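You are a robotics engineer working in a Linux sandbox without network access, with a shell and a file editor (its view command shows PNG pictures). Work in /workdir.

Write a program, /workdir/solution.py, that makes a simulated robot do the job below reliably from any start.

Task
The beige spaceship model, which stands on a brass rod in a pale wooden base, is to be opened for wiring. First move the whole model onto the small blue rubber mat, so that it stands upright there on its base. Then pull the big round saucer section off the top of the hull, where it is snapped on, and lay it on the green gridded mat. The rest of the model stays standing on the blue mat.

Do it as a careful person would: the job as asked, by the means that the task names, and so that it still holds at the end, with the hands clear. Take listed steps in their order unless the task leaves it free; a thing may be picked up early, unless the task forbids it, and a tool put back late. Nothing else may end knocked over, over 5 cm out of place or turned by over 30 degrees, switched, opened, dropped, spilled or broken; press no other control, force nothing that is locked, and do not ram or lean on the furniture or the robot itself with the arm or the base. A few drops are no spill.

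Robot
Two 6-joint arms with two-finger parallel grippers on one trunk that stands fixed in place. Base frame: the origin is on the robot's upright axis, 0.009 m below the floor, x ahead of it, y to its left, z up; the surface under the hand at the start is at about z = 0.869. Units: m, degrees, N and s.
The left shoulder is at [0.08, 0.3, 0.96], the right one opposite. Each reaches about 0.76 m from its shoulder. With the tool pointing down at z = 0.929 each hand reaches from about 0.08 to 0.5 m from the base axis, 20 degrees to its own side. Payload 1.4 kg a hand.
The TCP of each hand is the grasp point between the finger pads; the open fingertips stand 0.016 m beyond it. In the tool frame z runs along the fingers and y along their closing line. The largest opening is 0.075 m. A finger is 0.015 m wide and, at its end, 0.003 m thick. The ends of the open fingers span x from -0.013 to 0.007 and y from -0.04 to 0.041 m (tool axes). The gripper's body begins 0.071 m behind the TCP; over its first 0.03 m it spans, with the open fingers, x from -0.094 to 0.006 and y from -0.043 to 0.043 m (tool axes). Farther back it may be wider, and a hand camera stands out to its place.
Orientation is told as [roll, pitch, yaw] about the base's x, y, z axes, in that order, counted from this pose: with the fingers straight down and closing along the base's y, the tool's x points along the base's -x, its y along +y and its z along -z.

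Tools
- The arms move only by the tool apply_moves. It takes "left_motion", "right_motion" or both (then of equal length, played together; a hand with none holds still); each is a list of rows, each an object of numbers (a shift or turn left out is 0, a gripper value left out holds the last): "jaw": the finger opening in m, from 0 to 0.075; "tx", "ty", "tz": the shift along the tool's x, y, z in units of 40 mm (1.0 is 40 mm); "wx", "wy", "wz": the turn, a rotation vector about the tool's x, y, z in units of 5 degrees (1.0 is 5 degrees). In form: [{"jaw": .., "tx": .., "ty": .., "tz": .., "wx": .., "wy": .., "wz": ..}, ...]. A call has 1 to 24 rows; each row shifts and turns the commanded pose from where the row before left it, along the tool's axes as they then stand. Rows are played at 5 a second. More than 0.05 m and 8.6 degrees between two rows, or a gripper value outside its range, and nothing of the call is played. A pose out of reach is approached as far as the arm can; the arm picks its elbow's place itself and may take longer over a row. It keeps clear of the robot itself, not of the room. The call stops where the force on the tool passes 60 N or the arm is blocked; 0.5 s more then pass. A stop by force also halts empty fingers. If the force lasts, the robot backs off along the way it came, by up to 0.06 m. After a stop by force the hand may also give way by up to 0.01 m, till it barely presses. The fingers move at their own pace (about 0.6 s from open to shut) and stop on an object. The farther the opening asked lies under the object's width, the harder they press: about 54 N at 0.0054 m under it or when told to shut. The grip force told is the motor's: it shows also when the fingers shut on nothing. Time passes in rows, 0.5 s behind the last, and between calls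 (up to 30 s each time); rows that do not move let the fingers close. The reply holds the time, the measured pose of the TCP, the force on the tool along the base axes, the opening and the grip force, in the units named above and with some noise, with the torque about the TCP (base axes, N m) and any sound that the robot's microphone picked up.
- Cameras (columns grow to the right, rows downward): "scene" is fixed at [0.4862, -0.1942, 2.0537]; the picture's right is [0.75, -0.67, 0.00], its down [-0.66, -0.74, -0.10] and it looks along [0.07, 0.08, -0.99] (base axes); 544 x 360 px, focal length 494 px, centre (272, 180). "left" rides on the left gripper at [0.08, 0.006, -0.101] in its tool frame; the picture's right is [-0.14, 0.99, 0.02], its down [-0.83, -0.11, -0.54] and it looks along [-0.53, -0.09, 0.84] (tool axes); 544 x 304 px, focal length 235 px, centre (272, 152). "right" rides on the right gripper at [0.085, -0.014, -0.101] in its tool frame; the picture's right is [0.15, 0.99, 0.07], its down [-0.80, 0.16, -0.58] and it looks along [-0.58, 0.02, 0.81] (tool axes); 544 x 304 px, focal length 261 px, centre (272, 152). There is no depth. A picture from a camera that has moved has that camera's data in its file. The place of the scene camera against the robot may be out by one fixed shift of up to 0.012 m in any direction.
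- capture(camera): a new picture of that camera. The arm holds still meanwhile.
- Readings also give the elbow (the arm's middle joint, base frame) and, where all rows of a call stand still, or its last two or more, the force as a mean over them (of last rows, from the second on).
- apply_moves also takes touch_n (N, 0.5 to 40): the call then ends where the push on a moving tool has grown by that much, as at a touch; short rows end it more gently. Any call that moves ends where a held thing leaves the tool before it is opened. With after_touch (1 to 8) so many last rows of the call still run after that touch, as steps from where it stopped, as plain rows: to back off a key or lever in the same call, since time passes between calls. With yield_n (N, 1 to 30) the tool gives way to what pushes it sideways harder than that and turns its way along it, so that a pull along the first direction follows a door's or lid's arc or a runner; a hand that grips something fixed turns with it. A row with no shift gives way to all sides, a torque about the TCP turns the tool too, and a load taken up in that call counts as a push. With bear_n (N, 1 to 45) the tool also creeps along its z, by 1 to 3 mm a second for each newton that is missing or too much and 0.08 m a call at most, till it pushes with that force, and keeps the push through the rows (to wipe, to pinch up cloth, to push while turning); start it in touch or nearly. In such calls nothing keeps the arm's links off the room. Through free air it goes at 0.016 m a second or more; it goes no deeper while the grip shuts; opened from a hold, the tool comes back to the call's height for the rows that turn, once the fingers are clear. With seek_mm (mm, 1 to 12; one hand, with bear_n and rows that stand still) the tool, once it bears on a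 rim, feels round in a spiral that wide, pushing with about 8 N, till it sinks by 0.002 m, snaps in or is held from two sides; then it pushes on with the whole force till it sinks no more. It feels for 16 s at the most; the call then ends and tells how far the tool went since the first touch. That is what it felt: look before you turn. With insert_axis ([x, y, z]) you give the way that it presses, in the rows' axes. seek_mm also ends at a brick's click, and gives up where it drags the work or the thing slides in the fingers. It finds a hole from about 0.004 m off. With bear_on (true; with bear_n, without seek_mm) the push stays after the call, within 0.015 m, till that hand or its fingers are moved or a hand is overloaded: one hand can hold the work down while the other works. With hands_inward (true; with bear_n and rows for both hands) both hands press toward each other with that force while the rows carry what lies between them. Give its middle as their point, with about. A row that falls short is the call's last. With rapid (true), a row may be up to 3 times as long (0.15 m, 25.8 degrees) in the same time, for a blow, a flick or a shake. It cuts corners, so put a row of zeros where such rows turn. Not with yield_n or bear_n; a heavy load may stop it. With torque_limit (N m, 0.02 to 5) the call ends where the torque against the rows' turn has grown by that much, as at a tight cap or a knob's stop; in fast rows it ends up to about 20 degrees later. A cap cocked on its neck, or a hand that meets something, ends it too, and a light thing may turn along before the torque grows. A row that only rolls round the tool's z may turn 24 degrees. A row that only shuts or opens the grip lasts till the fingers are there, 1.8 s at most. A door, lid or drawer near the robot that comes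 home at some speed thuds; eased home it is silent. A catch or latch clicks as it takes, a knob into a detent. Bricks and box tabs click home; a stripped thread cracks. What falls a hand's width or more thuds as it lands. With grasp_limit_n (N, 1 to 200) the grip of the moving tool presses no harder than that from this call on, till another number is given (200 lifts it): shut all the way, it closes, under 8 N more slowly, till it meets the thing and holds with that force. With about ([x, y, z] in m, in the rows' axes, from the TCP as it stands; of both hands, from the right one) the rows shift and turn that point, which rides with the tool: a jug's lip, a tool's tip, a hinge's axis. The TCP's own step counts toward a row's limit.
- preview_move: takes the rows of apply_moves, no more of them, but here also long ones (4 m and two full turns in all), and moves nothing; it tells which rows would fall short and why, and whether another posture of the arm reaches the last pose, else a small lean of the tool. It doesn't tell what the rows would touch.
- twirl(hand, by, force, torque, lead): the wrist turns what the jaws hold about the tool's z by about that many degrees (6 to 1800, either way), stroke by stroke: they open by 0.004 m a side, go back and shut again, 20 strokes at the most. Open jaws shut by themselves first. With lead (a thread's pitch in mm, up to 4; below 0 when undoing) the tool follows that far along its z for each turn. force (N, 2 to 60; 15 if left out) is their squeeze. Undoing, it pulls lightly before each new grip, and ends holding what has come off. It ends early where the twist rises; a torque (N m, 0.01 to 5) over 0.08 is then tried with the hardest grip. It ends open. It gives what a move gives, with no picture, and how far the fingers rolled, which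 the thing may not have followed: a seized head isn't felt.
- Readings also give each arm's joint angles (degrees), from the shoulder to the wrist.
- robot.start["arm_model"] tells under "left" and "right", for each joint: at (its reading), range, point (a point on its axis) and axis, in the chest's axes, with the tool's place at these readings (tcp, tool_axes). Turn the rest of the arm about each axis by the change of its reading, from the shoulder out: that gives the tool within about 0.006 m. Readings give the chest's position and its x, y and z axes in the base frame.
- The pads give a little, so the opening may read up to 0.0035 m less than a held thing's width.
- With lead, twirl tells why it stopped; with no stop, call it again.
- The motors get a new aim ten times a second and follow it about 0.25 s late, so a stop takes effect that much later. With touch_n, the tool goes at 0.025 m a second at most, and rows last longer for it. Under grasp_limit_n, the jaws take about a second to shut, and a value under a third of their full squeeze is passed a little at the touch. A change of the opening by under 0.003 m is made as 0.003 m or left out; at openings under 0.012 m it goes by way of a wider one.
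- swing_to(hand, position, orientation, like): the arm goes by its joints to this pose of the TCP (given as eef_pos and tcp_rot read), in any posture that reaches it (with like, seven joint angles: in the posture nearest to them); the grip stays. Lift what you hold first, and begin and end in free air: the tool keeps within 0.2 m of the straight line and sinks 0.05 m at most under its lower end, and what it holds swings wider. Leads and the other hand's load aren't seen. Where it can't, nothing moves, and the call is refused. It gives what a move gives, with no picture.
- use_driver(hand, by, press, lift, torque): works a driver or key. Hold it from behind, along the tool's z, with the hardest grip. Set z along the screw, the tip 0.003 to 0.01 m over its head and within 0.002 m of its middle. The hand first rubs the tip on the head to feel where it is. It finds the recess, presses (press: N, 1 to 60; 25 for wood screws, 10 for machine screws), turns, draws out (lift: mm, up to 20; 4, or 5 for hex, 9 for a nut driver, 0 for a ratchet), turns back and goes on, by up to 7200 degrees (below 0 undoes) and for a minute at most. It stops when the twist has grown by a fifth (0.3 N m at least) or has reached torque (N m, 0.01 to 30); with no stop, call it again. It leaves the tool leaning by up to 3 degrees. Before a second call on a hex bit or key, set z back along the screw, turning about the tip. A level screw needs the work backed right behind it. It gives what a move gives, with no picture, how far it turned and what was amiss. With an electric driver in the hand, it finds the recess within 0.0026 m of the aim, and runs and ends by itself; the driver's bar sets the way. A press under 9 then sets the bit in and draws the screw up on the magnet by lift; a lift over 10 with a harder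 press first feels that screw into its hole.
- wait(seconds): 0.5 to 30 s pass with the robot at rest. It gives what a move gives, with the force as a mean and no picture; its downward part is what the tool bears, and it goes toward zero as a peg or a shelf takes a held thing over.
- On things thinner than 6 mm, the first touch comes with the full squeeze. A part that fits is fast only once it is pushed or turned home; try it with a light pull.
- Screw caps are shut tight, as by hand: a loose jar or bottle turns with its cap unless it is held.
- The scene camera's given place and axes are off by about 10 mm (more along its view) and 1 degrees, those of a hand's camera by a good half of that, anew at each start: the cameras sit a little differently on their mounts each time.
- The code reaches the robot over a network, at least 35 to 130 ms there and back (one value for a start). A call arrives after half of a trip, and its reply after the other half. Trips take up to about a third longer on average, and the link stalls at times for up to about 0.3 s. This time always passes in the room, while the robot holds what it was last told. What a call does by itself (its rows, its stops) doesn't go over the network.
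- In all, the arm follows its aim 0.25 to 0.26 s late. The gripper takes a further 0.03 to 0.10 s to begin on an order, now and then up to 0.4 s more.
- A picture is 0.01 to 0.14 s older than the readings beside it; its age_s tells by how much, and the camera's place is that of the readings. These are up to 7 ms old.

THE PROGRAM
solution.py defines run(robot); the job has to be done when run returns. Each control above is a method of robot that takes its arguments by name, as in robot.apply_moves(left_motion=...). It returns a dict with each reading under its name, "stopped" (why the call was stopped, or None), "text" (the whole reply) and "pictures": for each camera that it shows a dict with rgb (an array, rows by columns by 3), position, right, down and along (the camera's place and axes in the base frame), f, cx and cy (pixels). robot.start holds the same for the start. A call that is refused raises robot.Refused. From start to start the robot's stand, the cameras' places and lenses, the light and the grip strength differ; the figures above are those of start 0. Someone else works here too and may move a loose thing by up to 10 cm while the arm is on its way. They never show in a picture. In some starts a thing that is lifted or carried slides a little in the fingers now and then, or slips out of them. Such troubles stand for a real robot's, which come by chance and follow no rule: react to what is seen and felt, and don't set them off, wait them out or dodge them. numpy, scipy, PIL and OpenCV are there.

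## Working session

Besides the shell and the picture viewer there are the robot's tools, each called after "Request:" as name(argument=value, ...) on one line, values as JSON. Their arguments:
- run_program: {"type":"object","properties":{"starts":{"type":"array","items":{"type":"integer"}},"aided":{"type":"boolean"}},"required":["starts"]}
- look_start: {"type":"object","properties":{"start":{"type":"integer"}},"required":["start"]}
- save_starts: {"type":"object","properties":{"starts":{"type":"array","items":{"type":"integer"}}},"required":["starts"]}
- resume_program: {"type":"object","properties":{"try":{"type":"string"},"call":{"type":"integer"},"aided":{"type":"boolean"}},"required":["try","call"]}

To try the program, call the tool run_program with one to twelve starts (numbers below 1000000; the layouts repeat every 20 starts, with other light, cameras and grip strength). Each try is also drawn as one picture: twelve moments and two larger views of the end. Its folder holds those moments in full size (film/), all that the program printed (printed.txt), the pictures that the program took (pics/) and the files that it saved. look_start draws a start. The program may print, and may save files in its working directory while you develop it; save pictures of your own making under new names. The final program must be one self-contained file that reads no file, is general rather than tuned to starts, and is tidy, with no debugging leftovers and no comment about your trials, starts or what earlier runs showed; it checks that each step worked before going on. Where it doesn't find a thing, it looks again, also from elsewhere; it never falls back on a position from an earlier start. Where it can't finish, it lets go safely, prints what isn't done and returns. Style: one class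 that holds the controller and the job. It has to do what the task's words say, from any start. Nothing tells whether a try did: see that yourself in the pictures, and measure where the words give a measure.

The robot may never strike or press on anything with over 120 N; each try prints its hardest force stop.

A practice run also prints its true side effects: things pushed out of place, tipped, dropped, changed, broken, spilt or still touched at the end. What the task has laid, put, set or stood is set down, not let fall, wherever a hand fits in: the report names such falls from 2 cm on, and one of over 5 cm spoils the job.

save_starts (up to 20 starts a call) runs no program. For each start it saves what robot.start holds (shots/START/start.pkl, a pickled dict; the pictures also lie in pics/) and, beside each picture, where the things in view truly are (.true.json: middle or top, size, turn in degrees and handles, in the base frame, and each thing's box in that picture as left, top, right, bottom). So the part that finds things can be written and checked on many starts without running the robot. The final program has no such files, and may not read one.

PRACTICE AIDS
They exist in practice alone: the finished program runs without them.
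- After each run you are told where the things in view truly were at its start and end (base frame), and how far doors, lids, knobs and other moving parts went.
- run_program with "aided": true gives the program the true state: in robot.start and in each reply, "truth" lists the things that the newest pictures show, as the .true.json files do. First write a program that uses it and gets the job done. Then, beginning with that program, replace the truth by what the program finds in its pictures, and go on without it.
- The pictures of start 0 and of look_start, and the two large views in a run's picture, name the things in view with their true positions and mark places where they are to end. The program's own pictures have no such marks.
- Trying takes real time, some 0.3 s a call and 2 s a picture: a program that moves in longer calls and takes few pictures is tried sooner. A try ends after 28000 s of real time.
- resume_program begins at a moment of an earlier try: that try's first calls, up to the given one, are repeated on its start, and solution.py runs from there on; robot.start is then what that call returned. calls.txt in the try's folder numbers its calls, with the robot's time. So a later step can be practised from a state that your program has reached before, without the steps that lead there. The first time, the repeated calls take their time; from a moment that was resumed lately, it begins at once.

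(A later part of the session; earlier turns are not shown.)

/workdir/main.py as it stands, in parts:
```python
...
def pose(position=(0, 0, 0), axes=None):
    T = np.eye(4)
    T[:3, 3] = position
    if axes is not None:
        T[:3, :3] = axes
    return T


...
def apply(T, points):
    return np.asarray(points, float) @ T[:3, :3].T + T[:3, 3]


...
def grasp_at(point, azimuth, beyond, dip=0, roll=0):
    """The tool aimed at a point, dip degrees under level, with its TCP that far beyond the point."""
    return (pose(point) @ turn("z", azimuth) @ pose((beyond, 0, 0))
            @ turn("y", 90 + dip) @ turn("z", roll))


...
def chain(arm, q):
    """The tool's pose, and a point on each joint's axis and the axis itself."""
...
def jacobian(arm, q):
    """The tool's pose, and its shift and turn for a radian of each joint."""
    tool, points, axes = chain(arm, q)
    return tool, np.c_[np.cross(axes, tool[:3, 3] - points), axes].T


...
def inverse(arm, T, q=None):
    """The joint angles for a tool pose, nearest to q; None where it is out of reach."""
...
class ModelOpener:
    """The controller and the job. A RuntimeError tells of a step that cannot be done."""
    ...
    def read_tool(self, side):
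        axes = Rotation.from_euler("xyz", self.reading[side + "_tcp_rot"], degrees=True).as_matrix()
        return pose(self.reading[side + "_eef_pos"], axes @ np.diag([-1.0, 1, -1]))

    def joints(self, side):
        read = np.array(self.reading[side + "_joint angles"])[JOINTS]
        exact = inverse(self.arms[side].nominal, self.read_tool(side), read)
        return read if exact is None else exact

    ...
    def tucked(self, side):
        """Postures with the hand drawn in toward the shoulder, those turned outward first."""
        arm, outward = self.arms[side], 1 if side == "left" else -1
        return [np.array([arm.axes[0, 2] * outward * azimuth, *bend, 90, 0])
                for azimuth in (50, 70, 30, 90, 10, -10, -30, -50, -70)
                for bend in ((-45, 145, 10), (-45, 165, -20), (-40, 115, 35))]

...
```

```bash
cd /workdir && sed -n '/^\[ 28\]/,$p' runs/016_start1/log.txt | grep -v -e see_mat -e 'moved deflector' -e register -e approach | cut -c1-165 | awk 'NR<=38 || /pull/ {f=(NR>38)} NR<=38 || f {print}' | head -100
```

```text
[ 28]    bear left 5.000 -> True err[ 1. -1.  6.][-1.3 -0.1  0.2] F[-4.   1.1 -5.6] w0.0087 g36.7
[ 29]    bear left 6.000 -> True err[ 0. -2.  7.][-1.1 -0.3  0.1] F[-6.7  1.6 -5.7] w0.0087 g36.0
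[ 30]     TRUTH moved saucer section [0.754, 0.05, 1.225] [0.76, 0.043, 1.222] yaw -85.0 tilt 3 [1.184, 1.259]
[ 30]    bear left 7.000 -> True err[ 4. -2. 33.][-1.7 -5.6  0.3] F[-4.1  1.   0.1] w0.0092 g38.5
[ 31]    move left H[0.759 0.159 1.09 ]az-24 dip-0.1 0.006 5.500 -> True err[ 3. -2.  9.][ 0.2 -2.9 -0. ] F[-4.3  1.1 -6.9] w0.009 g37.7
[ 31]   =lift -> True 
[ 33]   settle left 0.004 -> True err[ 2. -1.  9.][ 0.2 -2.  -0. ] F[ 8.  -0.9 -4.5] w0.009 g38.4
[ 34]   fit T[0.732 0.184 0.87 ][ -3.5   5.6 -86.2] share 0.76 moved[ -2.  -2. -28.][ 3.7  6.3 -1.5] vs true [4. 2. 1.] yaw -86.0 tilt 7 foot [0.851, 1.24]
[ 35]   move left H[0.759 0.159 1.087]az-24 dip-0.1 0.004 -> True err[ 2. -0. 12.][ 0.2 -2.  -0. ] F[ 8.1 -0.7 -3.3] w0.009 g38.3
[ 35]  =carry -> None 
[ 35]  let_go left
[ 36]   bear left 0.000 -> True err[ 2. -3.  7.][ 0.8 -2.1 -0.2] F[-5.7  0.5 -1. ] w0.009 g37.9
[ 37]    TRUTH moved spaceship model [0.73, 0.219, 1.045] [0.739, 0.229, 1.044] yaw -93.0 tilt 7 [0.849, 1.239]
[ 37]    TRUTH moved saucer section [0.759, 0.033, 1.218] [0.745, 0.04, 1.216] yaw -93.0 tilt 7 [1.168, 1.264]
[ 37]   set_jaw left 0.034 24 -> None err[ 1. -4.  6.][ 1.1 -1.9 -0.6] F[ 0.3 -0.6 -0.5] w0.034 g0.0
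[ 38]   settle left 0.005 -> True err[ 1. -1.  1.][-0.5 -0.   0.4] F[ 1.4 -0.4  1.4] w0.034 g0.1
[ 39]    TRUTH moved spaceship model [0.74, 0.231, 1.044] [0.722, 0.248, 1.032] yaw -93.0 tilt 0 [0.86, 1.205]
[ 39]    TRUTH moved saucer section [0.743, 0.043, 1.216] [0.721, 0.08, 1.224] yaw -93.0 tilt 0 [1.194, 1.255]
[ 39]   move left H[0.649 0.208 1.087]az-24 dip-0.1 0.015 -> True err[  3.   0. -16.][-0.5  2.6  0.9] F[ 5.6 -0.5  0.1] w0.034 g0.0
[ 40]   set_jaw left 0.075 -> None err[  3.   1. -15.][-0.5  2.2  0.9] F[ 4.4 -0.3  1. ] w0.0745 g0.1
[ 40]  =let_go -> None 
[ 40] =move_model -> None 
[ 40] survey (model,saucer,blue mat,green mat)
[ 41]   fit T[0.73  0.194 0.859][  0.    0.  -92.8] share 0.79 moved[-16.  22.  -0.][ 0. -0. -7.] vs true [ 4.  2. -0.] yaw -93.0 tilt 0 foot [0.86, 1.205]
[ 41]  see_model scene ns -> True T[0.73  0.194 0.859][  0.    0.  -92.8] bench 0.8599 vs true [ 4.  2. -0.] yaw -93.0 tilt 0 foot [0.86, 1.205]
[ 41] =survey -> None 
[ 41] move_model
[ 41]  plan_carry -> (left,H[0.008 0.01  0.202]az60 dip-0.0,-42.825) 
[ 41]  park right (T[0.622 0.253 0.862][  0.    0.  -67.8],T[0.515 0.311 0.865][  0.    0.  -42.8])
[ 41]  =park -> True 
[ 41]  take left H[0.008 0.01  0.202]az60 dip-0.0 rod
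[ 42]    travel left [ -6.  21. 106. -42.  51.  -1.] -> True err[-1. -2.  7.][ 0.2 -0.4  0.3] F[-0.1 -0.7  1.3] w0.0745 g0.1
[ 43]     fit T[0.73  0.195 0.86 ][  0.    0.  -92.9] share 0.82 moved[-0.  0.  0.][ 0. -0. -0.] vs true [4. 2. 0.] yaw -93.0 tilt 0 foot [0.86, 1.205]
[ 43]    see_model scene ns -> True T[0.73  0.195 0.86 ][  0.    0.  -92.9] bench 0.8599 vs true [4. 2. 0.] yaw -93.0 tilt 0 foot [0.86, 1.205]
[ 44]     fit T[0.739 0.193 0.858][  1.1  -0.3 -91.7] share 0.77 moved[ 4. -2. -3.][-0.4 -1.1  1.1] 
[ 45]    set_jaw left 0.034 -> None err[-1. -2.  6.][ 0.1 -0.3 -0. ] F[-0.9 -1.   0.9] w0.0345 g0.0
[ 46]    move left H[0.638 0.252 1.061]az-33 dip-0.0 0.012 -> True err[-2. -2.  3.][ 0.1 -0.1 -0.3] F[-1.3 -0.7  1.1] w0.0345 g0.1
[ 46]    settle left 0.004 -> True err[-2. -2.  3.][ 0.1 -0.1 -0.3] F[-1.3 -0.7  1.1] w0.0345 g0.1
[102]  pull right
[103]   bear left -9.000 -> True err[-1. -1. -2.][-1.4  0.1 -0.2] F[-3.4 -0.3  9.5] w0.009 g34.8
[104]   bear right 4.000 -> True err[ 1. -0.  3.][ 1.  -0.3 -0.2] F[-2.2 -2.6 -5. ] w0.0255 g24.8
[105]   bear right 5.500 -> True err[ 2. -1.  4.][ 1.1 -0.4 -0.2] F[ 2.9  2.3 -1.4] w0.0255 g24.4
[106]   bear right 7.000 -> True err[ 1. -1.  5.][ 1.2 -0.6 -0.2] F[-0.6 -0.2 -5.6] w0.0255 g24.2
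[107]   bear left -13.500 -> True err[-1. -1. -5.][-1.4  0.8 -0.2] F[-3.8 -0.4 11.2] w0.009 g35.1
[108]   bear right 8.500 -> True err[ 1. -1.  6.][ 1.3 -0.6 -0.2] F[ 6.3  6.1 -1.3] w0.0255 g24.5
[109]   bear right 10.000 -> True err[ 2. -2.  7.][ 1.5 -0.7 -0.3] F[ 2.8  4.  -4.3] w0.0255 g24.7
[110]    TRUTH moved saucer section [0.601, 0.236, 1.229] [0.594, 0.228, 1.29] yaw -42.0 tilt 7 [1.244, 1.336]
[110]    !! stopped in row 5 (right hand): the arm was blocked; the commanded pose is now the measured one ['heard: pop', 'stops so far: 1', 'stopped in row 5 (right
[110]   bear right 11.500 -> False err[0. 0. 0.][0. 0. 0.] F[0.4 0.4 1.2] w0.0237 g20.6
[111]    TRUTH moved saucer section [0.594, 0.228, 1.29] [0.608, 0.236, 1.233] yaw -43.0 tilt 5 [1.188, 1.277]
[111]    !! None ['stops so far: 1']
[111]   move right H[0.543 0.196 1.279]az37 dip-0.1 -> False err[  7.   2. -55.][-3.4  4.4 -0.4] F[1.6 1.7 7.3] w0.0232 g24.1
[112]    !! None ['stops so far: 1']
[113]    !! None ['stops so far: 1']
[113]   bear left 0.000 -> True err[-3.  1.  8.][-1.4 -2.3 -0.1] F[ 4.4 -0.2 -8.6] w0.009 g35.1
[113]  =pull -> True 
[113]  lay right H[-0.014 -0.071 -0.   ]az80 dip-0.8
[114]   plan_lay right -> H[ 0.414 -0.1    0.919]az43 dip22.0 
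[115]    TRUTH moved spaceship model [0.468, 0.345, 1.037] [0.48, 0.364, 1.037] yaw -72.0 tilt 2 [0.857, 1.217]
[115]    TRUTH moved silicone soldering mat [0.497, 0.322, 0.862] [0.504, 0.335, 0.862] yaw -89.0 tilt 0 [0.86, 0.864]
[115]    !! stopped in row 18 (right hand): the held thing left the tool; the commanded pose is now the measured one ['heard: crash, thud', 'stops so far: 1', 'stopp
[115]   move right H[ 0.414 -0.1    1.249]az43 dip-2.8 0.020 -> False err[0. 0. 0.][0. 0. 0.] F[ 0.3  0.8 -1.1] w0.0 g39.2
[116]    !! None ['stops so far: 1']
[116]   set_jaw right 0.040 24 -> None err[-0.  0.  0.][0.  0.  0.1] F[ 0.2 -0.4 -0.1] w0.04 g0.0
[117]    !! None ['stops so far: 1']
[117]   set_jaw right 0.062 24 -> None err[-0. -0.  0.][0.  0.  0.1] F[ 0.9 -0.6 -0.3] w0.0621 g0.0
[118]    !! None ['stops so far: 1']
[118]   move right H[ 0.362 -0.112  1.193]az41 dip19.9 0.015 -> True err[ 3. -0.  3.][ 0.3 -0.3 -0.5] F[1.8 0.2 2.5] w0.0621 g0.1
[119]    !! None ['stops so far: 1']
[119]   move right H[ 0.362 -0.112  1.273]az41 dip19.9 -> True err[ 0. -0. -0.][ 0.2 -0.1 -0.4] F[-1.7  0.1 -2.9] w0.0621 g0.1
[120]    !! None ['stops so far: 1']
[120]   set_jaw right 0.075 -> None err[ 0. -1. -0.][ 0.3 -0.  -0.2] F[-0.8  1.2 -3.1] w0.075 g0.0
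[120]  =lay -> None 
[120]  let_go left
[121]    !! None ['stops so far: 1']
[121]   set_jaw left 0.034 24 -> None err[-5.  5. 46.][ -2.2 -10.4   0.4] F[ 0.1  0.9 -3.1] w0.034 g0.0
[122]    !! None ['stops so far: 1']
[123]    !! None ['stops so far: 1']
[123]   settle left 0.005 -> True err[ 3.  0. 29.][-1.1 -6.5  0.1] F[-4.8  1.9 -0.3] w0.034 g0.0
[124]    !! None ['stops so far: 1']
[124]   move left H[0.417 0.283 1.063]az17 dip-0.0 0.015 -> True err[ 6. -4.  7.][ 1.7 -4.8 -0.4] F[ 3.4  0.1 -0.1] w0.0343 g0.0
[125]    !! None ['stops so far: 1']
[125]   set_jaw left 0.075 -> None err[ 5. -3.  5.][ 2.  -4.6 -0.4] F[ 2.2 -0.1 -0.6] w0.075 g0.0
[125]  =let_go -> None 
[125] =open_model -> None 
[125] survey (model,saucer,blue mat,green mat)
[126]   fit T[0.493 0.308 0.859][  0.   -0.  -44.3] share 0.24 moved[-26.  -8.  -3.][ 0.  -0.1 -1.8] vs true [-28.  -9.  -6.] yaw -66.0 tilt 0 foot [0.864, 1.21]
[126]   search T[0.508 0.306 0.861][ -0.2  -0.3 -66.2] share 0.78
[126]  see_model scene ns -> True T[0.508 0.306 0.861][  0.    0.  -66.2] bench 0.8607 vs true [ 3.  2. -3.] yaw -66.0 tilt 0 foot [0.864, 1.21]
[126]   fit T[ 0.459 -0.016  0.888][0.1 3.4 6.4] share 0.20 moved[-46. -25.  -1.][-0.1  3.4  6.4] 
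[126]   search T[ 1.034 -0.35   0.904][-2.8  0.9  9. ] share 0.34
[126]  see_saucer scene ns -> False T[0.505 0.009 0.889][0. 0. 0.]
[126]  park left
[127]    !! None ['stops so far: 1']
[127]   travel left [-70. -45. 145.  10.  90.   0.] -> True err[  7.  -4. -33.][ -2.5 -12.9   1.2] F[ 0.5  0.3 -1.8] w0.075 g0.0
[127]  =park -> True 
[127]  park right
[128]    !! None ['stops so far: 1']
[128]   travel right [-50. -45. 145.  10.  90.   0.] -> True err[2. 1. 2.][ 0.7 -0.2  0.5] F[ 1.5 -0.7  2.3] w0.075 g0.1
[128]  =park -> True 
```

```bash
cd /workdir && sed -n '/^#### 109 /,/^#### 112 /p' runs/016_start1/raw.txt | cut -c1-420; for d in runs/015_* runs/016_*; do grep -A1 -e 'heard: pop' $d/log.txt | grep bear | cut -c1-120; done
```

```text
#### 109 apply_moves {'right_motion': [{'tx': 0.004, 'ty': 0.142, 'tz': -0.014, 'wx': -0.165, 'wy': 0.008, 'wz': 0.041}, {'tx': 0.005, 'ty': 0.142, 'tz': -0.014, 'wx': -0.165, 'wy': 0.008, 'wz': 0.041}, {'tx': 0.005, 'ty': 0.142, 'tz': -0.013, 'wx': -0.165, 'wy': 0.008, 'wz': 0.041}, {'tx': 0.005, 'ty': 0.142, 'tz': -0.013, 'wx': -0.165, 'wy': 0.008, 'wz': 0.041}, {'tx': 0.0}]} 
time: 173.2
left_eef_pos: [0.5139, 0.3146, 1.074]
left_tcp_rot: [-143.7, -86.5, 161.0]
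left_ft_force: [-4.4, -0.6, 11.3]
left_torque: [-0.24, -0.12, -0.03]
left_grip_width: 0.009
left_grasp_force: 34.7
left_joint angles: [6.7, -4.9, 0.0, 136.4, -44.6, 114.0, 0.8]
left_elbow: [0.0579, 0.2998, 1.223]
right_eef_pos: [0.5309, 0.1891, 1.2539]
right_tcp_rot: [94.0, 1.3, -53.6]
right_ft_force: [2.8, 4.0, -4.3]
right_torque: [-0.38, 0.35, -0.07]
right_grip_width: 0.0255
right_grasp_force: 24.7
right_joint angles: [44.4, 41.4, 0.0, 44.4, 0.2, 98.1, 90.7]
right_elbow: [0.1989, -0.1639, 1.1578]
right joints allow a turn about the tool's z of: [20.0, -60.0]
chest position: [-0.0001, -0.0001, 0.96]
chest axes: [[1.0, 0.0, 0.0001], [0.0, 1.0, 0.0001], [-0.0001, -0.0001, 1.0]]
#### 110 apply_moves {'right_motion': [{'tx': 0.006, 'ty': 0.142, 'tz': -0.012, 'wx': -0.165, 'wy': 0.009, 'wz': 0.041}, {'tx': 0.006, 'ty': 0.143, 'tz': -0.012, 'wx': -0.165, 'wy': 0.009, 'wz': 0.041}, {'tx': 0.006, 'ty': 0.143, 'tz': -0.011, 'wx': -0.165, 'wy': 0.009, 'wz': 0.041}, {'tx': 0.007, 'ty': 0.143, 'tz': -0.011, 'wx': -0.165, 'wy': 0.01, 'wz': 0.041}, {'tx': 0.0}]} 
time: 175.3
left_eef_pos: [0.5148, 0.3132, 1.0818]
left_tcp_rot: [-146.7, -84.5, 163.8]
left_ft_force: [-0.6, -0.6, 0.2]
left_torque: [-0.02, -0.21, 0.08]
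left_grip_width: 0.009
left_grasp_force: 35.1
left_joint angles: [6.8, -5.0, 0.0, 136.3, -46.4, 113.9, 1.0]
left_elbow: [0.0571, 0.2998, 1.223]
right_eef_pos: [0.5189, 0.1786, 1.2996]
right_tcp_rot: [100.5, 3.2, -53.1]
right_ft_force: [0.4, 0.4, 1.2]
right_torque: [0.06, -0.01, -0.01]
right_grip_width: 0.0237
right_grasp_force: 20.6
right_joint angles: [44.4, 38.9, 0.0, 44.5, -4.0, 98.0, 91.7]
right_elbow: [0.1932, -0.17, 1.1651]
right joints allow a turn about the tool's z of: [20.0, -60.0]
chest position: [0.0001, 0.0, 0.96]
chest axes: [[1.0, 0.0, -0.0001], [0.0, 1.0, 0.0], [0.0001, 0.0, 1.0]]
heard: pop
stops so far: 1
stopped in row 5 (right hand): the arm was blocked; the commanded pose is now the measured one
#### 111 apply_moves {'right_motion': [{'tx': -0.011, 'ty': -0.184, 'tz': 0.015, 'wx': 0.234, 'wy': -0.015, 'wz': -0.063}, {'tx': -0.008, 'ty': -0.189, 'tz': 0.025, 'wx': 0.261, 'wy': -0.015, 'wz': -0.072}, {'tx': -0.005, 'ty': -0.193, 'tz': 0.035, 'wx': 0.289, 'wy': -0.015, 'wz': -0.081}, {'tx': -0.005, 'ty': -0.193, 'tz': 0.034, 'wx': 0.29, 'wy': -0.014, 'wz': -0.081}, {'tx': -0.004, 'ty': -0.193, 'tz': 0.033, 'wx'
time: 180.5
left_eef_pos: [0.5153, 0.3125, 1.0814]
left_tcp_rot: [-147.0, -84.9, 163.9]
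left_ft_force: [1.6, 0.5, 0.6]
left_torque: [-0.1, 0.26, 0.15]
left_grip_width: 0.009
left_grasp_force: 34.6
left_joint angles: [6.7, -5.0, 0.0, 136.1, -45.8, 113.6, 0.9]
left_elbow: [0.0571, 0.2998, 1.223]
right_eef_pos: [0.533, 0.1894, 1.2429]
right_tcp_rot: [89.7, 1.3, -53.8]
right_ft_force: [1.6, 1.7, 7.3]
right_torque: [0.53, -0.22, 0.02]
right_grip_width: 0.0232
right_grasp_force: 24.1
right_joint angles: [44.3, 42.9, 0.0, 40.0, 7.4, 98.1, 91.4]
right_elbow: [0.2032, -0.1609, 1.1531]
right joints allow a turn about the tool's z of: [20.0, -30.0]
chest position: [-0.0, -0.0001, 0.96]
chest axes: [[1.0, 0.0, 0.0], [0.0, 1.0, 0.0001], [0.0, -0.0001, 1.0]]
stops so far: 1
#### 112 apply_moves {'left_motion': [{'tx': -0.117, 'ty': -0.003, 'tz': 0.009, 'wx': -0.002, 'wy': -0.169, 'wz': -0.074}, {'tx': -0.117, 'ty': -0.003, 'tz': 0.009, 'wx': -0.002, 'wy': -0.169, 'wz': -0.074}, {'tx': -0.118, 'ty': -0.003, 'tz': 0.009, 'wx': -0.002, 'wy': -0.169, 'wz': -0.074}, {'tx': -0.118, 'ty': -0.003, 'tz': 0.009, 'wx': -0.002, 'wy': -0.169, 'wz': -0.074}, {'tx': -0.118, 'ty': -0.003, 'tz': 0.01, '
[132]   bear right 7.000 -> True err[-6. -8. 57.][ 7.7 -6.4  0.3] F[ 3.8  4.6 -0.3] w0.0262 g23.7
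[ 85]   bear right 16.000 -> True err[-62. -26. 172.][ 14.4 -27.6   0.8] F[0.6 0.4 1.9] w0.0281 g21.1
[ 89]   bear right 16.000 -> True err[-67. -54. 206.][ 23.9 -25.2   1. ] F[-4.1 -3.9 -2.9] w0.0262 g20.9
[ 88]   bear right 16.000 -> True err[-57. -10. 153.][  8.  -26.1   0.9] F[-1.7 -0.5 -1.3] w0.0269 g25.6
[ 82]   bear left -18.000 -> True err[ -1.  -0. -16.][-1.1  2.2 -0.2] F[-0.3  0.1 15.6] w0.0089 g37.7
[ 86]   bear right 14.500 -> True err[-45. -38. 165.][ 19.9 -19.4   0.9] F[-2.6 -1.4 -0.8] w0.0256 g21.0
[ 91]   bear left -18.000 -> True err[ 1. -2. -8.][-0.8  0.6  0.3] F[-1.9  0.  18.2] w0.0088 g39.0
[ 91]   bear right 17.500 -> True err[-73. -19. 186.][ 12.1 -31.7   1.2] F[-3.  -1.7 -1.7] w0.0237 g19.1
[110]   bear right 11.500 -> False err[0. 0. 0.][0. 0. 0.] F[0.4 0.4 1.2] w0.0237 g20.6
[ 83]   bear right 16.000 -> True err[-67. -22. 183.][ 12.6 -30.    0.5] F[-2.3 -0.2  0.1] w0.0251 g21.1
```

```bash
cd /workdir && cat > rawan.py <<'E'
import re,sys,pickle,ast,numpy as np
from main import *
np.set_printoptions(precision=2,suppress=True,linewidth=200)
def load(run):
    out=[]
    for b in open(f'runs/{run}/raw.txt').read().split('#### ')[1:]:
        h,*ls=b.split('\n'); n,name,a=h.split(' ',2); d={'n':int(n),'name':name,'args':ast.literal_eval(a.strip()),'text':b}
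        for l in ls:
            if ': ' in l:
                k,v=l.split(': ',1)
                try: d[k]=ast.literal_eval(v)
                except Exception: pass
        out.append(d)
    return out
if __name__=='__main__':
    run,side=sys.argv[1:3]; lo,hi=map(int,sys.argv[3:5])
    st=pickle.load(open(f"shots/{run.split('start')[1]}/start.pkl",'rb'))
    m=ModelOpener(SimpleNamespace(start=st)); arm=m.arms[side]; C=m.read_tool(side); qc=arm.at
    K=np.array([80,80,80,10,10,10])
    for d in load(run):
        if d['name']!='apply_moves': continue
        m.reading=d
        for r in d['args'].get(side+'_motion',[]):
            C=C@pose(np.array([r.get(k,0) for k in('tx','ty','tz')])*.04,Rotation.from_rotvec(np.radians([5*r.get(k,0) for k in('wx','wy','wz')])).as_matrix())
        if 'now the measured' in d['text'] : C=m.read_tool(side)
        q=m.joints(side); qq=inverse(arm,C,q)
        if lo<=d['n']<=hi and side+'_motion' in d['args'] and qq is not None:
            J=jacobian(arm,q)[1]; tau=-J.T@np.r_[d[side+'_ft_force'],d[side+'_torque']]
            print(d['n'],'q',q.round(1),'lead',qq-q,'felt',np.degrees(tau/K), 'jaw' in str(d['args']))
E
python3 rawan.py 016_start1 left 14 48; python3 rawan.py 016_start1 right 100 112
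```

```text
16 q [  3.6  20.7 106.3 -40.2  69.4  -0.5] lead [-0.24  0.46 -0.5  -0.57 -0.34 -0.07] felt [-0.7   0.47 -0.4  -0.86  2.68 -0.82] False
19 q [  3.6  20.8 106.1 -40.2  69.4  -0.4] lead [-0.25  0.34 -0.31 -0.53 -0.34 -0.08] felt [-0.1   0.23 -0.29 -0.78  0.84 -0.41] True
20 q [  3.5  20.9 106.1 -41.3  69.3  -0.5] lead [-0.15  0.25  0.14 -0.31  0.08 -0.24] felt [-0.65  1.06  0.18  1.67  2.07 -0.72] False
22 q [  5.9  33.9  86.3 -35.   71.5  -0.5] lead [ 0.16  0.87 -0.64  0.24  0.54 -0.26] felt [ 0.04  0.35 -0.47 -0.94  1.46 -0.39] False
23 q [  6.   34.9  85.7 -35.   71.9  -0.6] lead [ 0.24  0.58 -0.64  0.52  0.61 -0.42] felt [ 0.19  0.21 -0.75 -2.05  1.29 -0.62] False
25 q [  7.8  45.6  67.6 -27.9  73.8  -0.7] lead [ 0.23  0.69 -0.72  0.83  0.52 -0.24] felt [ 0.42  0.34 -0.49 -1.41  0.82 -0.19] False
27 q [  8.   45.7  67.2 -27.5  74.1   0.8] lead [ 0.09  0.61 -0.33  0.42  0.22 -1.75] felt [-0.01  0.66  0.51  2.01 -0.29 -2.01] True
28 q [  8.   45.6  66.6 -27.1  74.1   0.6] lead [ 0.06 -1.73 -1.37 -6.79  0.2  -1.48] felt [ 0.07 -2.46 -2.25 -9.12  1.15 -1.39] False
29 q [  8.1  45.5  66.6 -27.3  74.2   0.4] lead [-0.04 -2.17 -1.76 -7.96  0.11 -1.3 ] felt [ 0.1  -2.27 -2.41 -9.67  1.16 -1.86] False
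30 q [  8.1  45.4  65.9 -31.6  74.4   0.2] lead [-0.07 -2.48 -1.42 -4.9  -0.13 -1.06] felt [ 0.11  0.58  0.01  0.74  0.06 -1.46] False
31 q [  8.1  45.3  62.3 -24.6  74.1  -1.3] lead [-0.09 -2.59 -1.8  -4.48  0.26  0.39] felt [ 0.08 -2.6  -2.26 -7.74  1.06  0.2 ] False
32 q [  8.   45.1  62.4 -24.4  73.9  -1.2] lead [-0.12 -2.84 -1.57 -2.47  0.25  0.8 ] felt [ 0.34 -2.8  -1.14 -3.36 -2.21  1.32] False
33 q [  8.   44.7  62.3 -23.1  73.9  -1.2] lead [-0.19 -2.82 -1.13 -1.63  0.21  1.23] felt [ 0.39 -2.64 -0.96 -1.83 -2.19  2.14] False
35 q [  8.   44.8  62.3 -23.2  73.9  -1.2] lead [-0.15 -2.78 -0.6  -2.2   0.24  1.23] felt [ 0.51 -2.14 -0.61 -0.82 -2.56  2.02] False
36 q [  8.2  45.   62.8 -23.8  73.9  -1.8] lead [-0.12  0.37  0.18  1.39  0.46  0.96] felt [-0.35  0.48 -0.15  0.8   1.91  0.95] False
37 q [  8.3  45.   62.8 -23.5  73.6  -2.1] lead [-0.21  0.41  0.21  1.07  0.78  1.19] felt [-0.3  -0.23 -0.11 -0.19  0.72  0.1 ] True
38 q [  8.1  44.9  63.  -22.5  74.5  -0.2] lead [-0.3   0.26  0.45  0.92  0.11  0.43] felt [-0.05  0.61  0.62  2.78 -0.22  0.78] False
39 q [  3.5  20.2 103.4 -35.6  70.3  -0. ] lead [-0.29 -0.88  0.42 -0.46 -0.29  0.24] felt [ 0.21 -0.5   0.49  1.04 -2.06  0.63] False
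40 q [  3.5  20.2 103.7 -36.3  70.3   0. ] lead [-0.25 -0.86  0.14  0.21 -0.24  0.22] felt [ 0.17 -0.06  0.66  1.73 -1.45  0.35] True
42 q [ -5.4  20.5 106.2 -41.3  52.   -0.8] lead [-0.35  0.92  0.33 -1.02 -0.6   0.22] felt [-0.26  0.45  0.34  1.05  0.37 -0.57] False
45 q [ -5.4  20.6 106.2 -41.3  51.6  -0.8] lead [-0.29  0.79  0.33 -0.97 -0.24  0.19] felt [-0.43  0.38  0.14  0.5   1.22 -0.63] True
46 q [ -5.4  21.5 106.2 -42.2  51.6  -0.8] lead [-0.14  0.52 -0.03 -0.51  0.18  0.2 ] felt [-0.31  0.47  0.16  0.59  1.02 -0.48] False
48 q [ -0.2  33.2  88.6 -36.8  57.   -0.7] lead [ 0.03  0.69 -0.44  0.09  0.21  0.13] felt [ 0.08  0.51 -0.46 -0.79  2.47 -0.45] False
100 q [44.6 41.4 44.2  1.6 97.9 90.2] lead [-0.19  0.68  0.24  0.05 -0.15  0.22] felt [ 0.07  0.42  0.33  1.31 -0.39 -0.03] False
102 q [44.6 41.3 45.2  0.2 97.9 90.7] lead [-0.17  0.68 -0.7   1.39 -0.17 -0.22] felt [ 0.06  0.63  0.16  0.08  0.23 -0.1 ] True
104 q [44.6 41.4 44.7  0.5 98.1 90.7] lead [-0.12 -1.25 -1.6  -4.48 -0.33  0.72] felt [ 0.11 -1.76 -1.62 -7.55  0.11  2.01] False
105 q [44.5 41.5 44.4  0.6 98.  90.7] lead [-0.05 -2.01 -1.85 -6.69 -0.26  1.09] felt [ 0.26 -1.47 -0.77 -2.61 -0.89  0.86] False
106 q [44.5 41.3 44.6  0.3 98.1 90.7] lead [-0.09 -2.59 -2.6  -8.49 -0.3   1.49] felt [-0.11 -2.77 -2.15 -9.73  0.16  1.86] False
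108 q [44.6 41.3 44.5  0.3 98.1 90.8] lead [ -0.12  -3.28  -2.97 -10.67  -0.35   1.78] felt [ 0.19 -2.73 -1.32 -4.86 -1.3   0.82] False
109 q [44.4 41.4 44.4  0.2 98.  90.7] lead [  0.06  -4.14  -3.22 -12.7   -0.27   2.17] felt [-0.32 -3.41 -2.19 -9.46 -0.03  1.76] False
110 q [44.4 38.9 44.5 -4.  98.  91.8] lead [0. 0. 0. 0. 0. 0.] felt [ 0.01  0.45  0.39  1.78 -0.18 -0.5 ] False
111 q [44.3 42.9 40.   7.4 98.1 91.3] lead [-0.16  0.99  5.52 10.93  0.63 -3.1 ] felt [-0.03  3.36  2.74 13.27 -0.05 -3.54] False
```

```bash
cd /workdir && for s in 015_start8 015_start7 015_start5 015_start2; do echo $s; sed -n '/ pull right/,/plan_lay/p' runs/$s/log.txt | grep -v -e see_mat -e deflector -e '=pull' -e lay | tail -n +7 | cut -c1-140; grep see_model runs/$s/log.txt | tail -2 | cut -c30-150; done
```

```text
015_start8
[ 83]   bear right 8.500 -> True err[ 1. -1.  5.][ 0.4 -0.6 -0.2] F[-2.9 -1.4 -9.3] w0.0257 g22.4
[ 84]   bear right 10.000 -> True err[ 0. -1.  5.][ 0.5 -0.7 -0.1] F[ -4.   -1.7 -11.5] w0.0257 g22.4
[ 85]   bear right 11.500 -> True err[ 0. -0.  6.][ 0.6 -0.9 -0.2] F[ -2.8  -1.2 -11.4] w0.0257 g21.8
[ 86]   bear left -18.000 -> True err[ -2.  -1. -12.][-0.6  1.3 -0. ] F[ 1.1 -1.2 15.3] w0.009 g36.6
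[ 87]   bear right 13.000 -> True err[ 0. -2.  7.][ 0.7 -0.9 -0.3] F[ 2.   1.  -8.9] w0.0257 g22.7
[ 88]   bear right 14.500 -> True err[-0. -0.  7.][ 0.7 -1.  -0.2] F[ -4.3  -1.7 -15.9] w0.0257 g22.7
[ 89]   bear right 16.000 -> True err[-0. -1.  8.][ 0.8 -1.1 -0.2] F[ -3.5  -0.7 -16.4] w0.0257 g22.2
[ 90]   bear left -22.500 -> True err[ -2.  -2. -14.][-0.4  1.8 -0.1] F[ 1.4 -0.7 18.3] w0.009 g36.6
[ 91]    TRUTH moved saucer section [0.591, -0.072, 1.235] [0.508, -0.092, 1.464] yaw -56.0 tilt 32 [1.364, 1.564]
[ 91]    !! None ['heard: pop']
[ 91]   bear right 17.500 -> True err[-73. -19. 186.][ 12.1 -31.7   1.2] F[-3.  -1.7 -1.7] w0.0237 g19.1
[ 92]    TRUTH moved saucer section [0.508, -0.092, 1.464] [0.584, -0.07, 1.335] yaw -54.0 tilt 5 [1.291, 1.379]
[ 93]    TRUTH moved saucer section [0.584, -0.07, 1.335] [0.599, -0.066, 1.278] yaw -54.0 tilt 5 [1.238, 1.319]
[ 93]   move right H[ 0.528 -0.101  1.281]az23 dip0.2 -> True err[1. 2. 1.][ 0.1 -0.3  0.1] F[-2.7 -0.8 -3.7] w0.0218 g20.4
[ 95]   bear left 0.000 -> True err[-1. -1. -1.][-1.7 -0.   0.2] F[ 0.1 -0.2  0. ] w0.009 g36.7
> True T[0.534 0.026 0.862][  0.    0.  -56.6] bench 0.8616 vs true [ 7.  6. -8.] yaw -56.0 tilt 0 foot [0.87, 1.215]
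True T[0.531 0.024 0.862][  0.    0.  -56.3] bench 0.8633 vs true [ 6.  4. -7.] yaw -55.0 tilt 0 foot [0.87, 1.215]
015_start7
[ 88]   bear right 8.500 -> True err[-1.  0.  4.][ 0.1 -0.6  0.1] F[-3.5 -1.  -9.6] w0.0251 g19.9
[ 89]   bear right 10.000 -> True err[-1. -0.  5.][ 0.  -0.8  0.1] F[ -3.3  -0.1 -10.1] w0.0252 g19.7
[ 90]   bear right 11.500 -> True err[-2. -0.  6.][ 0.1 -0.9  0.1] F[ -3.9   0.  -12.5] w0.0252 g20.3
[ 91]    TRUTH moved saucer section [0.615, -0.111, 1.225] [0.589, -0.112, 1.333] yaw -47.0 tilt 16 [1.26, 1.405]
[ 91]    !! None ['heard: pop']
[ 91]   bear left -18.000 -> True err[ 1. -2. -8.][-0.8  0.6  0.3] F[-1.9  0.  18.2] w0.0088 g39.0
[ 92]    TRUTH moved saucer section [0.589, -0.112, 1.333] [0.584, -0.111, 1.346] yaw -46.0 tilt 18 [1.269, 1.422]
[ 92]   bear right 13.000 -> True err[-28.  -3.  99.][  4.  -17.8   0.7] F[-0.7  0.4 -2.6] w0.0251 g19.9
[ 93]    TRUTH moved saucer section [0.584, -0.111, 1.346] [0.614, -0.111, 1.28] yaw -46.0 tilt 1 [1.248, 1.312]
[ 94]   move right H[ 0.565 -0.144  1.277]az35 dip0.1 -> True err[-1.  0.  2.][ 0.5 -0.2  0.1] F[-1.3 -0.4 -2.4] w0.0251 g20.5
[ 96]   bear left 0.000 -> True err[ 2. -1.  0.][-1.9 -0.7  0.3] F[-1.9  1.8  1.3] w0.0088 g38.9
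> True T[ 0.543 -0.028  0.862][  0.    0.  -45.1] bench 0.8612 vs true [8. 1. 1.] yaw -46.0 tilt 0 foot [0.86, 1.206]
True T[ 0.546 -0.025  0.86 ][  0.    0.  -45.2] bench 0.8596 vs true [ 9.  5. -0.] yaw -46.0 tilt 0 foot [0.86, 1.206]
015_start5
[ 79]   bear right 8.500 -> True err[ 1. -1.  7.][ 1.5 -0.7 -0.1] F[ 0.3  1.2 -7. ] w0.0257 g19.4
[ 80]   bear right 10.000 -> True err[ 1. -1.  8.][ 1.6 -0.7 -0.1] F[-0.7  0.1 -8.3] w0.0257 g19.8
[ 81]   bear right 11.500 -> True err[ 1. -1.  9.][ 1.9 -0.9 -0.1] F[ -2.7  -2.6 -12.6] w0.0257 g19.9
[ 82]    TRUTH moved saucer section [0.616, 0.217, 1.231] [0.583, 0.185, 1.383] yaw -48.0 tilt 21 [1.31, 1.457]
[ 82]    !! None ['heard: pop']
[ 82]   bear left -18.000 -> True err[ -1.  -0. -16.][-1.1  2.2 -0.2] F[-0.3  0.1 15.6] w0.0089 g37.7
[ 83]    TRUTH moved saucer section [0.583, 0.185, 1.383] [0.574, 0.177, 1.407] yaw -47.0 tilt 24 [1.327, 1.487]
[ 83]   bear right 13.000 -> True err[-36. -36. 149.][ 19.5 -15.9   0.6] F[-4.3 -3.7 -5.8] w0.0257 g20.2
[ 84]    TRUTH moved saucer section [0.574, 0.177, 1.407] [0.614, 0.216, 1.256] yaw -49.0 tilt 0 [1.224, 1.287]
[ 85]    TRUTH moved saucer section [0.614, 0.216, 1.256] [0.617, 0.218, 1.242] yaw -49.0 tilt 2 [1.207, 1.276]
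[ 85]   move right H[0.555 0.18  1.28 ]az31 dip-0.0 -> False err[ 2.  2. -9.][-0.3  0.8  0.1] F[1.4 2.  0.8] w0.0257 g19.6
[ 87]   bear left 0.000 -> True err[1. 0. 1.][-1.5 -0.  -0.2] F[ 0.7 -0.5  0.4] w0.0089 g38.6
> True T[0.542 0.302 0.861][  0.    0.  -48.9] bench 0.8579 vs true [ 4.  2. -5.] yaw -48.0 tilt 0 foot [0.866, 1.212]
True T[0.54  0.297 0.864][  0.    0.  -53.5] bench 0.8593 vs true [ 4.  1. -3.] yaw -53.0 tilt 0 foot [0.866, 1.212]
015_start2
[ 83]   bear right 8.500 -> True err[ 0. -0.  4.][ 0.6 -0.2  0.1] F[-3.6 -1.3 -7.5] w0.0262 g21.4
[ 84]   bear right 10.000 -> True err[ 1. -1.  4.][ 0.7 -0.3  0. ] F[ -5.4  -4.5 -11.3] w0.0262 g22.2
[ 85]   bear right 11.500 -> True err[ 1. -2.  6.][ 0.8 -0.5  0. ] F[-0.3  0.8 -8.8] w0.0262 g21.3
[ 86]   bear left -18.000 -> True err[ -0.  -3. -13.][-1.5  1.9  0. ] F[ 0.4 -0.4 15.4] w0.0094 g37.6
[ 87]   bear right 13.000 -> True err[ 1. -2.  6.][ 0.8 -0.6 -0.1] F[ -2.3  -0.6 -10.2] w0.0262 g21.6
[ 88]   bear right 14.500 -> True err[ 1. -2.  7.][ 0.9 -0.6  0. ] F[ -1.4  -0.7 -12.7] w0.0262 g21.4
[ 89]    TRUTH moved saucer section [0.603, 0.146, 1.226] [0.525, 0.084, 1.476] yaw -48.0 tilt 35 [1.383, 1.568]
[ 89]    !! None ['heard: pop']
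[ 89]   bear right 16.000 -> True err[-67. -54. 206.][ 23.9 -25.2   1. ] F[-4.1 -3.9 -2.9] w0.0262 g20.9
[ 90]    TRUTH moved saucer section [0.525, 0.084, 1.476] [0.594, 0.139, 1.318] yaw -49.0 tilt 7 [1.272, 1.363]
[ 91]    TRUTH moved saucer section [0.594, 0.139, 1.318] [0.603, 0.146, 1.276] yaw -49.0 tilt 0 [1.245, 1.307]
[ 91]   move right H[0.544 0.114 1.281]az31 dip-0.0 -> True err[ 0.  0. -0.][0.2 0.3 0.2] F[-5.3 -4.5 -4.1] w0.0262 g21.0
[ 93]   bear left 0.000 -> True err[ 2. -2.  2.][-1.8 -0.5 -0. ] F[-0.2 -0.1 -0.8] w0.0094 g37.3
> True T[0.532 0.237 0.862][  0.    0.  -49.4] bench 0.8593 vs true [4. 6. 0.] yaw -49.0 tilt 0 foot [0.861, 1.206]
True T[0.535 0.234 0.864][  0.    0.  -49.8] bench 0.8598 vs true [6. 3. 3.] yaw -50.0 tilt 0 foot [0.861, 1.206]
```

```bash
cd /workdir && for s in 015_start6 015_start8 015_start10 015_start3 015_start7 016_start11; do grep -A4 'set_jaw right 0.062' runs/$s/log.txt | grep -e 'move right' -e '!!' | cut -c1-180; done; python3 - <<'E'
import pickle
from main import *
np.set_printoptions(precision=3,suppress=True,linewidth=200)
st=pickle.load(open('shots/0/start.pkl','rb'))
m=ModelOpener(SimpleNamespace(start=st)); a=m.arms['right']
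print(a.points)
def show(q):
    T,p,ax=chain(a,q); w=apply(T,(-0.044,0,-0.166))
    print(q.round(),'q4pt',p[3]-a.points[0],'wrist',w-a.points[0],'r',np.hypot(*(p[3]-a.points[0])[:2]).round(3))
for P,az in (((0.27,-0.351,0.918),8),):
    show(inverse(a,grasp_at(np.array(P),az,0,22,90)))
for q in m.tucked('right')[:3]: show(q.astype(float))
show(np.array([-20,-34,156,-35,52,0.]))
E
```

```text
[101]    !! None ["right hand out of reach, approached as far as the arm can: row 10 (row 10: the arm would meet the robot's body; short by 0.01 m and 0.0 degrees)"]
[101]   move right H[ 0.266 -0.261  0.917]az40 dip22.0 0.015 -> False err[0. 0. 0.][0. 0. 0.] F[ 0.5  1.3 -2.7] w0.0618 g0.0
[102]    !! None ["right hand out of reach, approached as far as the arm can: row 1 (row 1: the arm would meet the robot's body; short by 0.004 m and 0.0 degrees)"]
[102]   move right H[ 0.277 -0.248  0.991]az40 dip22.8 -> False err[0. 0. 0.][0. 0. 0.] F[ 1.7  0.9 -1.6] w0.0618 g0.0
[104]    !! None ["right hand out of reach, approached as far as the arm can: row 9 (row 9: the arm would meet the robot's body; short by 0.011 m and 0.0 degrees)"]
[104]   move right H[ 0.243 -0.367  0.921]az7 dip22.0 0.015 -> False err[0. 0. 0.][0. 0. 0.] F[ 6.8  4.  -2.8] w0.0616 g0.0
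[105]   move right H[ 0.266 -0.367  0.996]az6 dip23.0 -> True err[-2.  3. -1.][-0.  -0.2  1. ] F[ 1.9  1.6 -2. ] w0.0616 g0.0
[100]    !! None ["right hand out of reach, approached as far as the arm can: row 8 (row 8: the arm would meet the robot's body; short by 0.004 m and 0.0 degrees)"]
[100]   move right H[ 0.257 -0.324  0.917]az16 dip22.0 0.015 -> False err[0. 0. 0.][0. 0. 0.] F[ 2.5 -0.9 -3.1] w0.0622 g0.1
[101]   move right H[ 0.287 -0.315  0.992]az16 dip23.0 -> True err[ 0.  0. -0.][ 0.1 -0.2  0. ] F[ 1.7  0.3 -2.4] w0.0622 g0.1
[103]   move right H[ 0.278 -0.365  0.918]az6 dip22.0 0.015 -> True err[ 1.  1. -0.][-0.6 -0.1 -0.1] F[ 1.1 -0.1 -2.2] w0.0614 g0.1
[104]   move right H[ 0.278 -0.365  0.998]az6 dip22.0 -> True err[-1. -1. -3.][-0.4 -0.  -0.1] F[ 2.   0.5 -1. ] w0.0614 g0.2
[107]   move right H[ 0.305 -0.387  0.918]az2 dip22.0 0.015 -> True err[ 2. -1. -2.][-0.3  0.1  0.2] F[ 1.1 -0.1 -1.3] w0.0621 g0.1
[108]   move right H[ 0.305 -0.387  0.998]az2 dip22.0 -> True err[ 0. -0. -5.][0.  0.3 0.2] F[ 1.7  0.6 -2.6] w0.0621 g0.0
[ 96]    !! None ["right hand out of reach, approached as far as the arm can: row 10 (row 10: the arm would meet the robot's body; short by 0.005 m and 0.0 degrees)"]
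[ 96]   move right H[ 0.258 -0.37   0.912]az18 dip22.0 0.015 -> False err[0. 0. 0.][0. 0. 0.] F[0.3 3.2 0.5] w0.0619 g0.0
[ 97]    !! None ["right hand out of reach, approached as far as the arm can: row 1 (row 1: the arm would meet the robot's body; short by 0.006 m and 0.0 degrees)"]
[[ 0.06  -0.3    0.919]
 [ 0.08  -0.3    0.96 ]
 [ 0.117 -0.3    1.221]
 [ 0.35  -0.301  1.124]
 [ 0.389 -0.301  1.05 ]
 [ 0.35  -0.301  1.015]]
[-61. -32. 172.  -0.  30.  45.] q4pt [ 0.04  -0.073  0.117] wrist [ 0.064 -0.116  0.061] r 0.084
[-50. -45. 145.  10.  90.   0.] q4pt [ 0.055 -0.065  0.244] wrist [ 0.1   -0.119  0.219] r 0.085
[-50. -45. 165. -20.  90.   0.] q4pt [ 0.049 -0.058  0.157] wrist [ 0.096 -0.114  0.144] r 0.076
[-50. -40. 115.  35.  90.   0.] q4pt [ 0.046 -0.055  0.365] wrist [ 0.091 -0.108  0.339] r 0.071
[-20. -34. 156. -35.  52.   0.] q4pt [ 0.105 -0.038  0.181] wrist [ 0.175 -0.064  0.185] r 0.112
```

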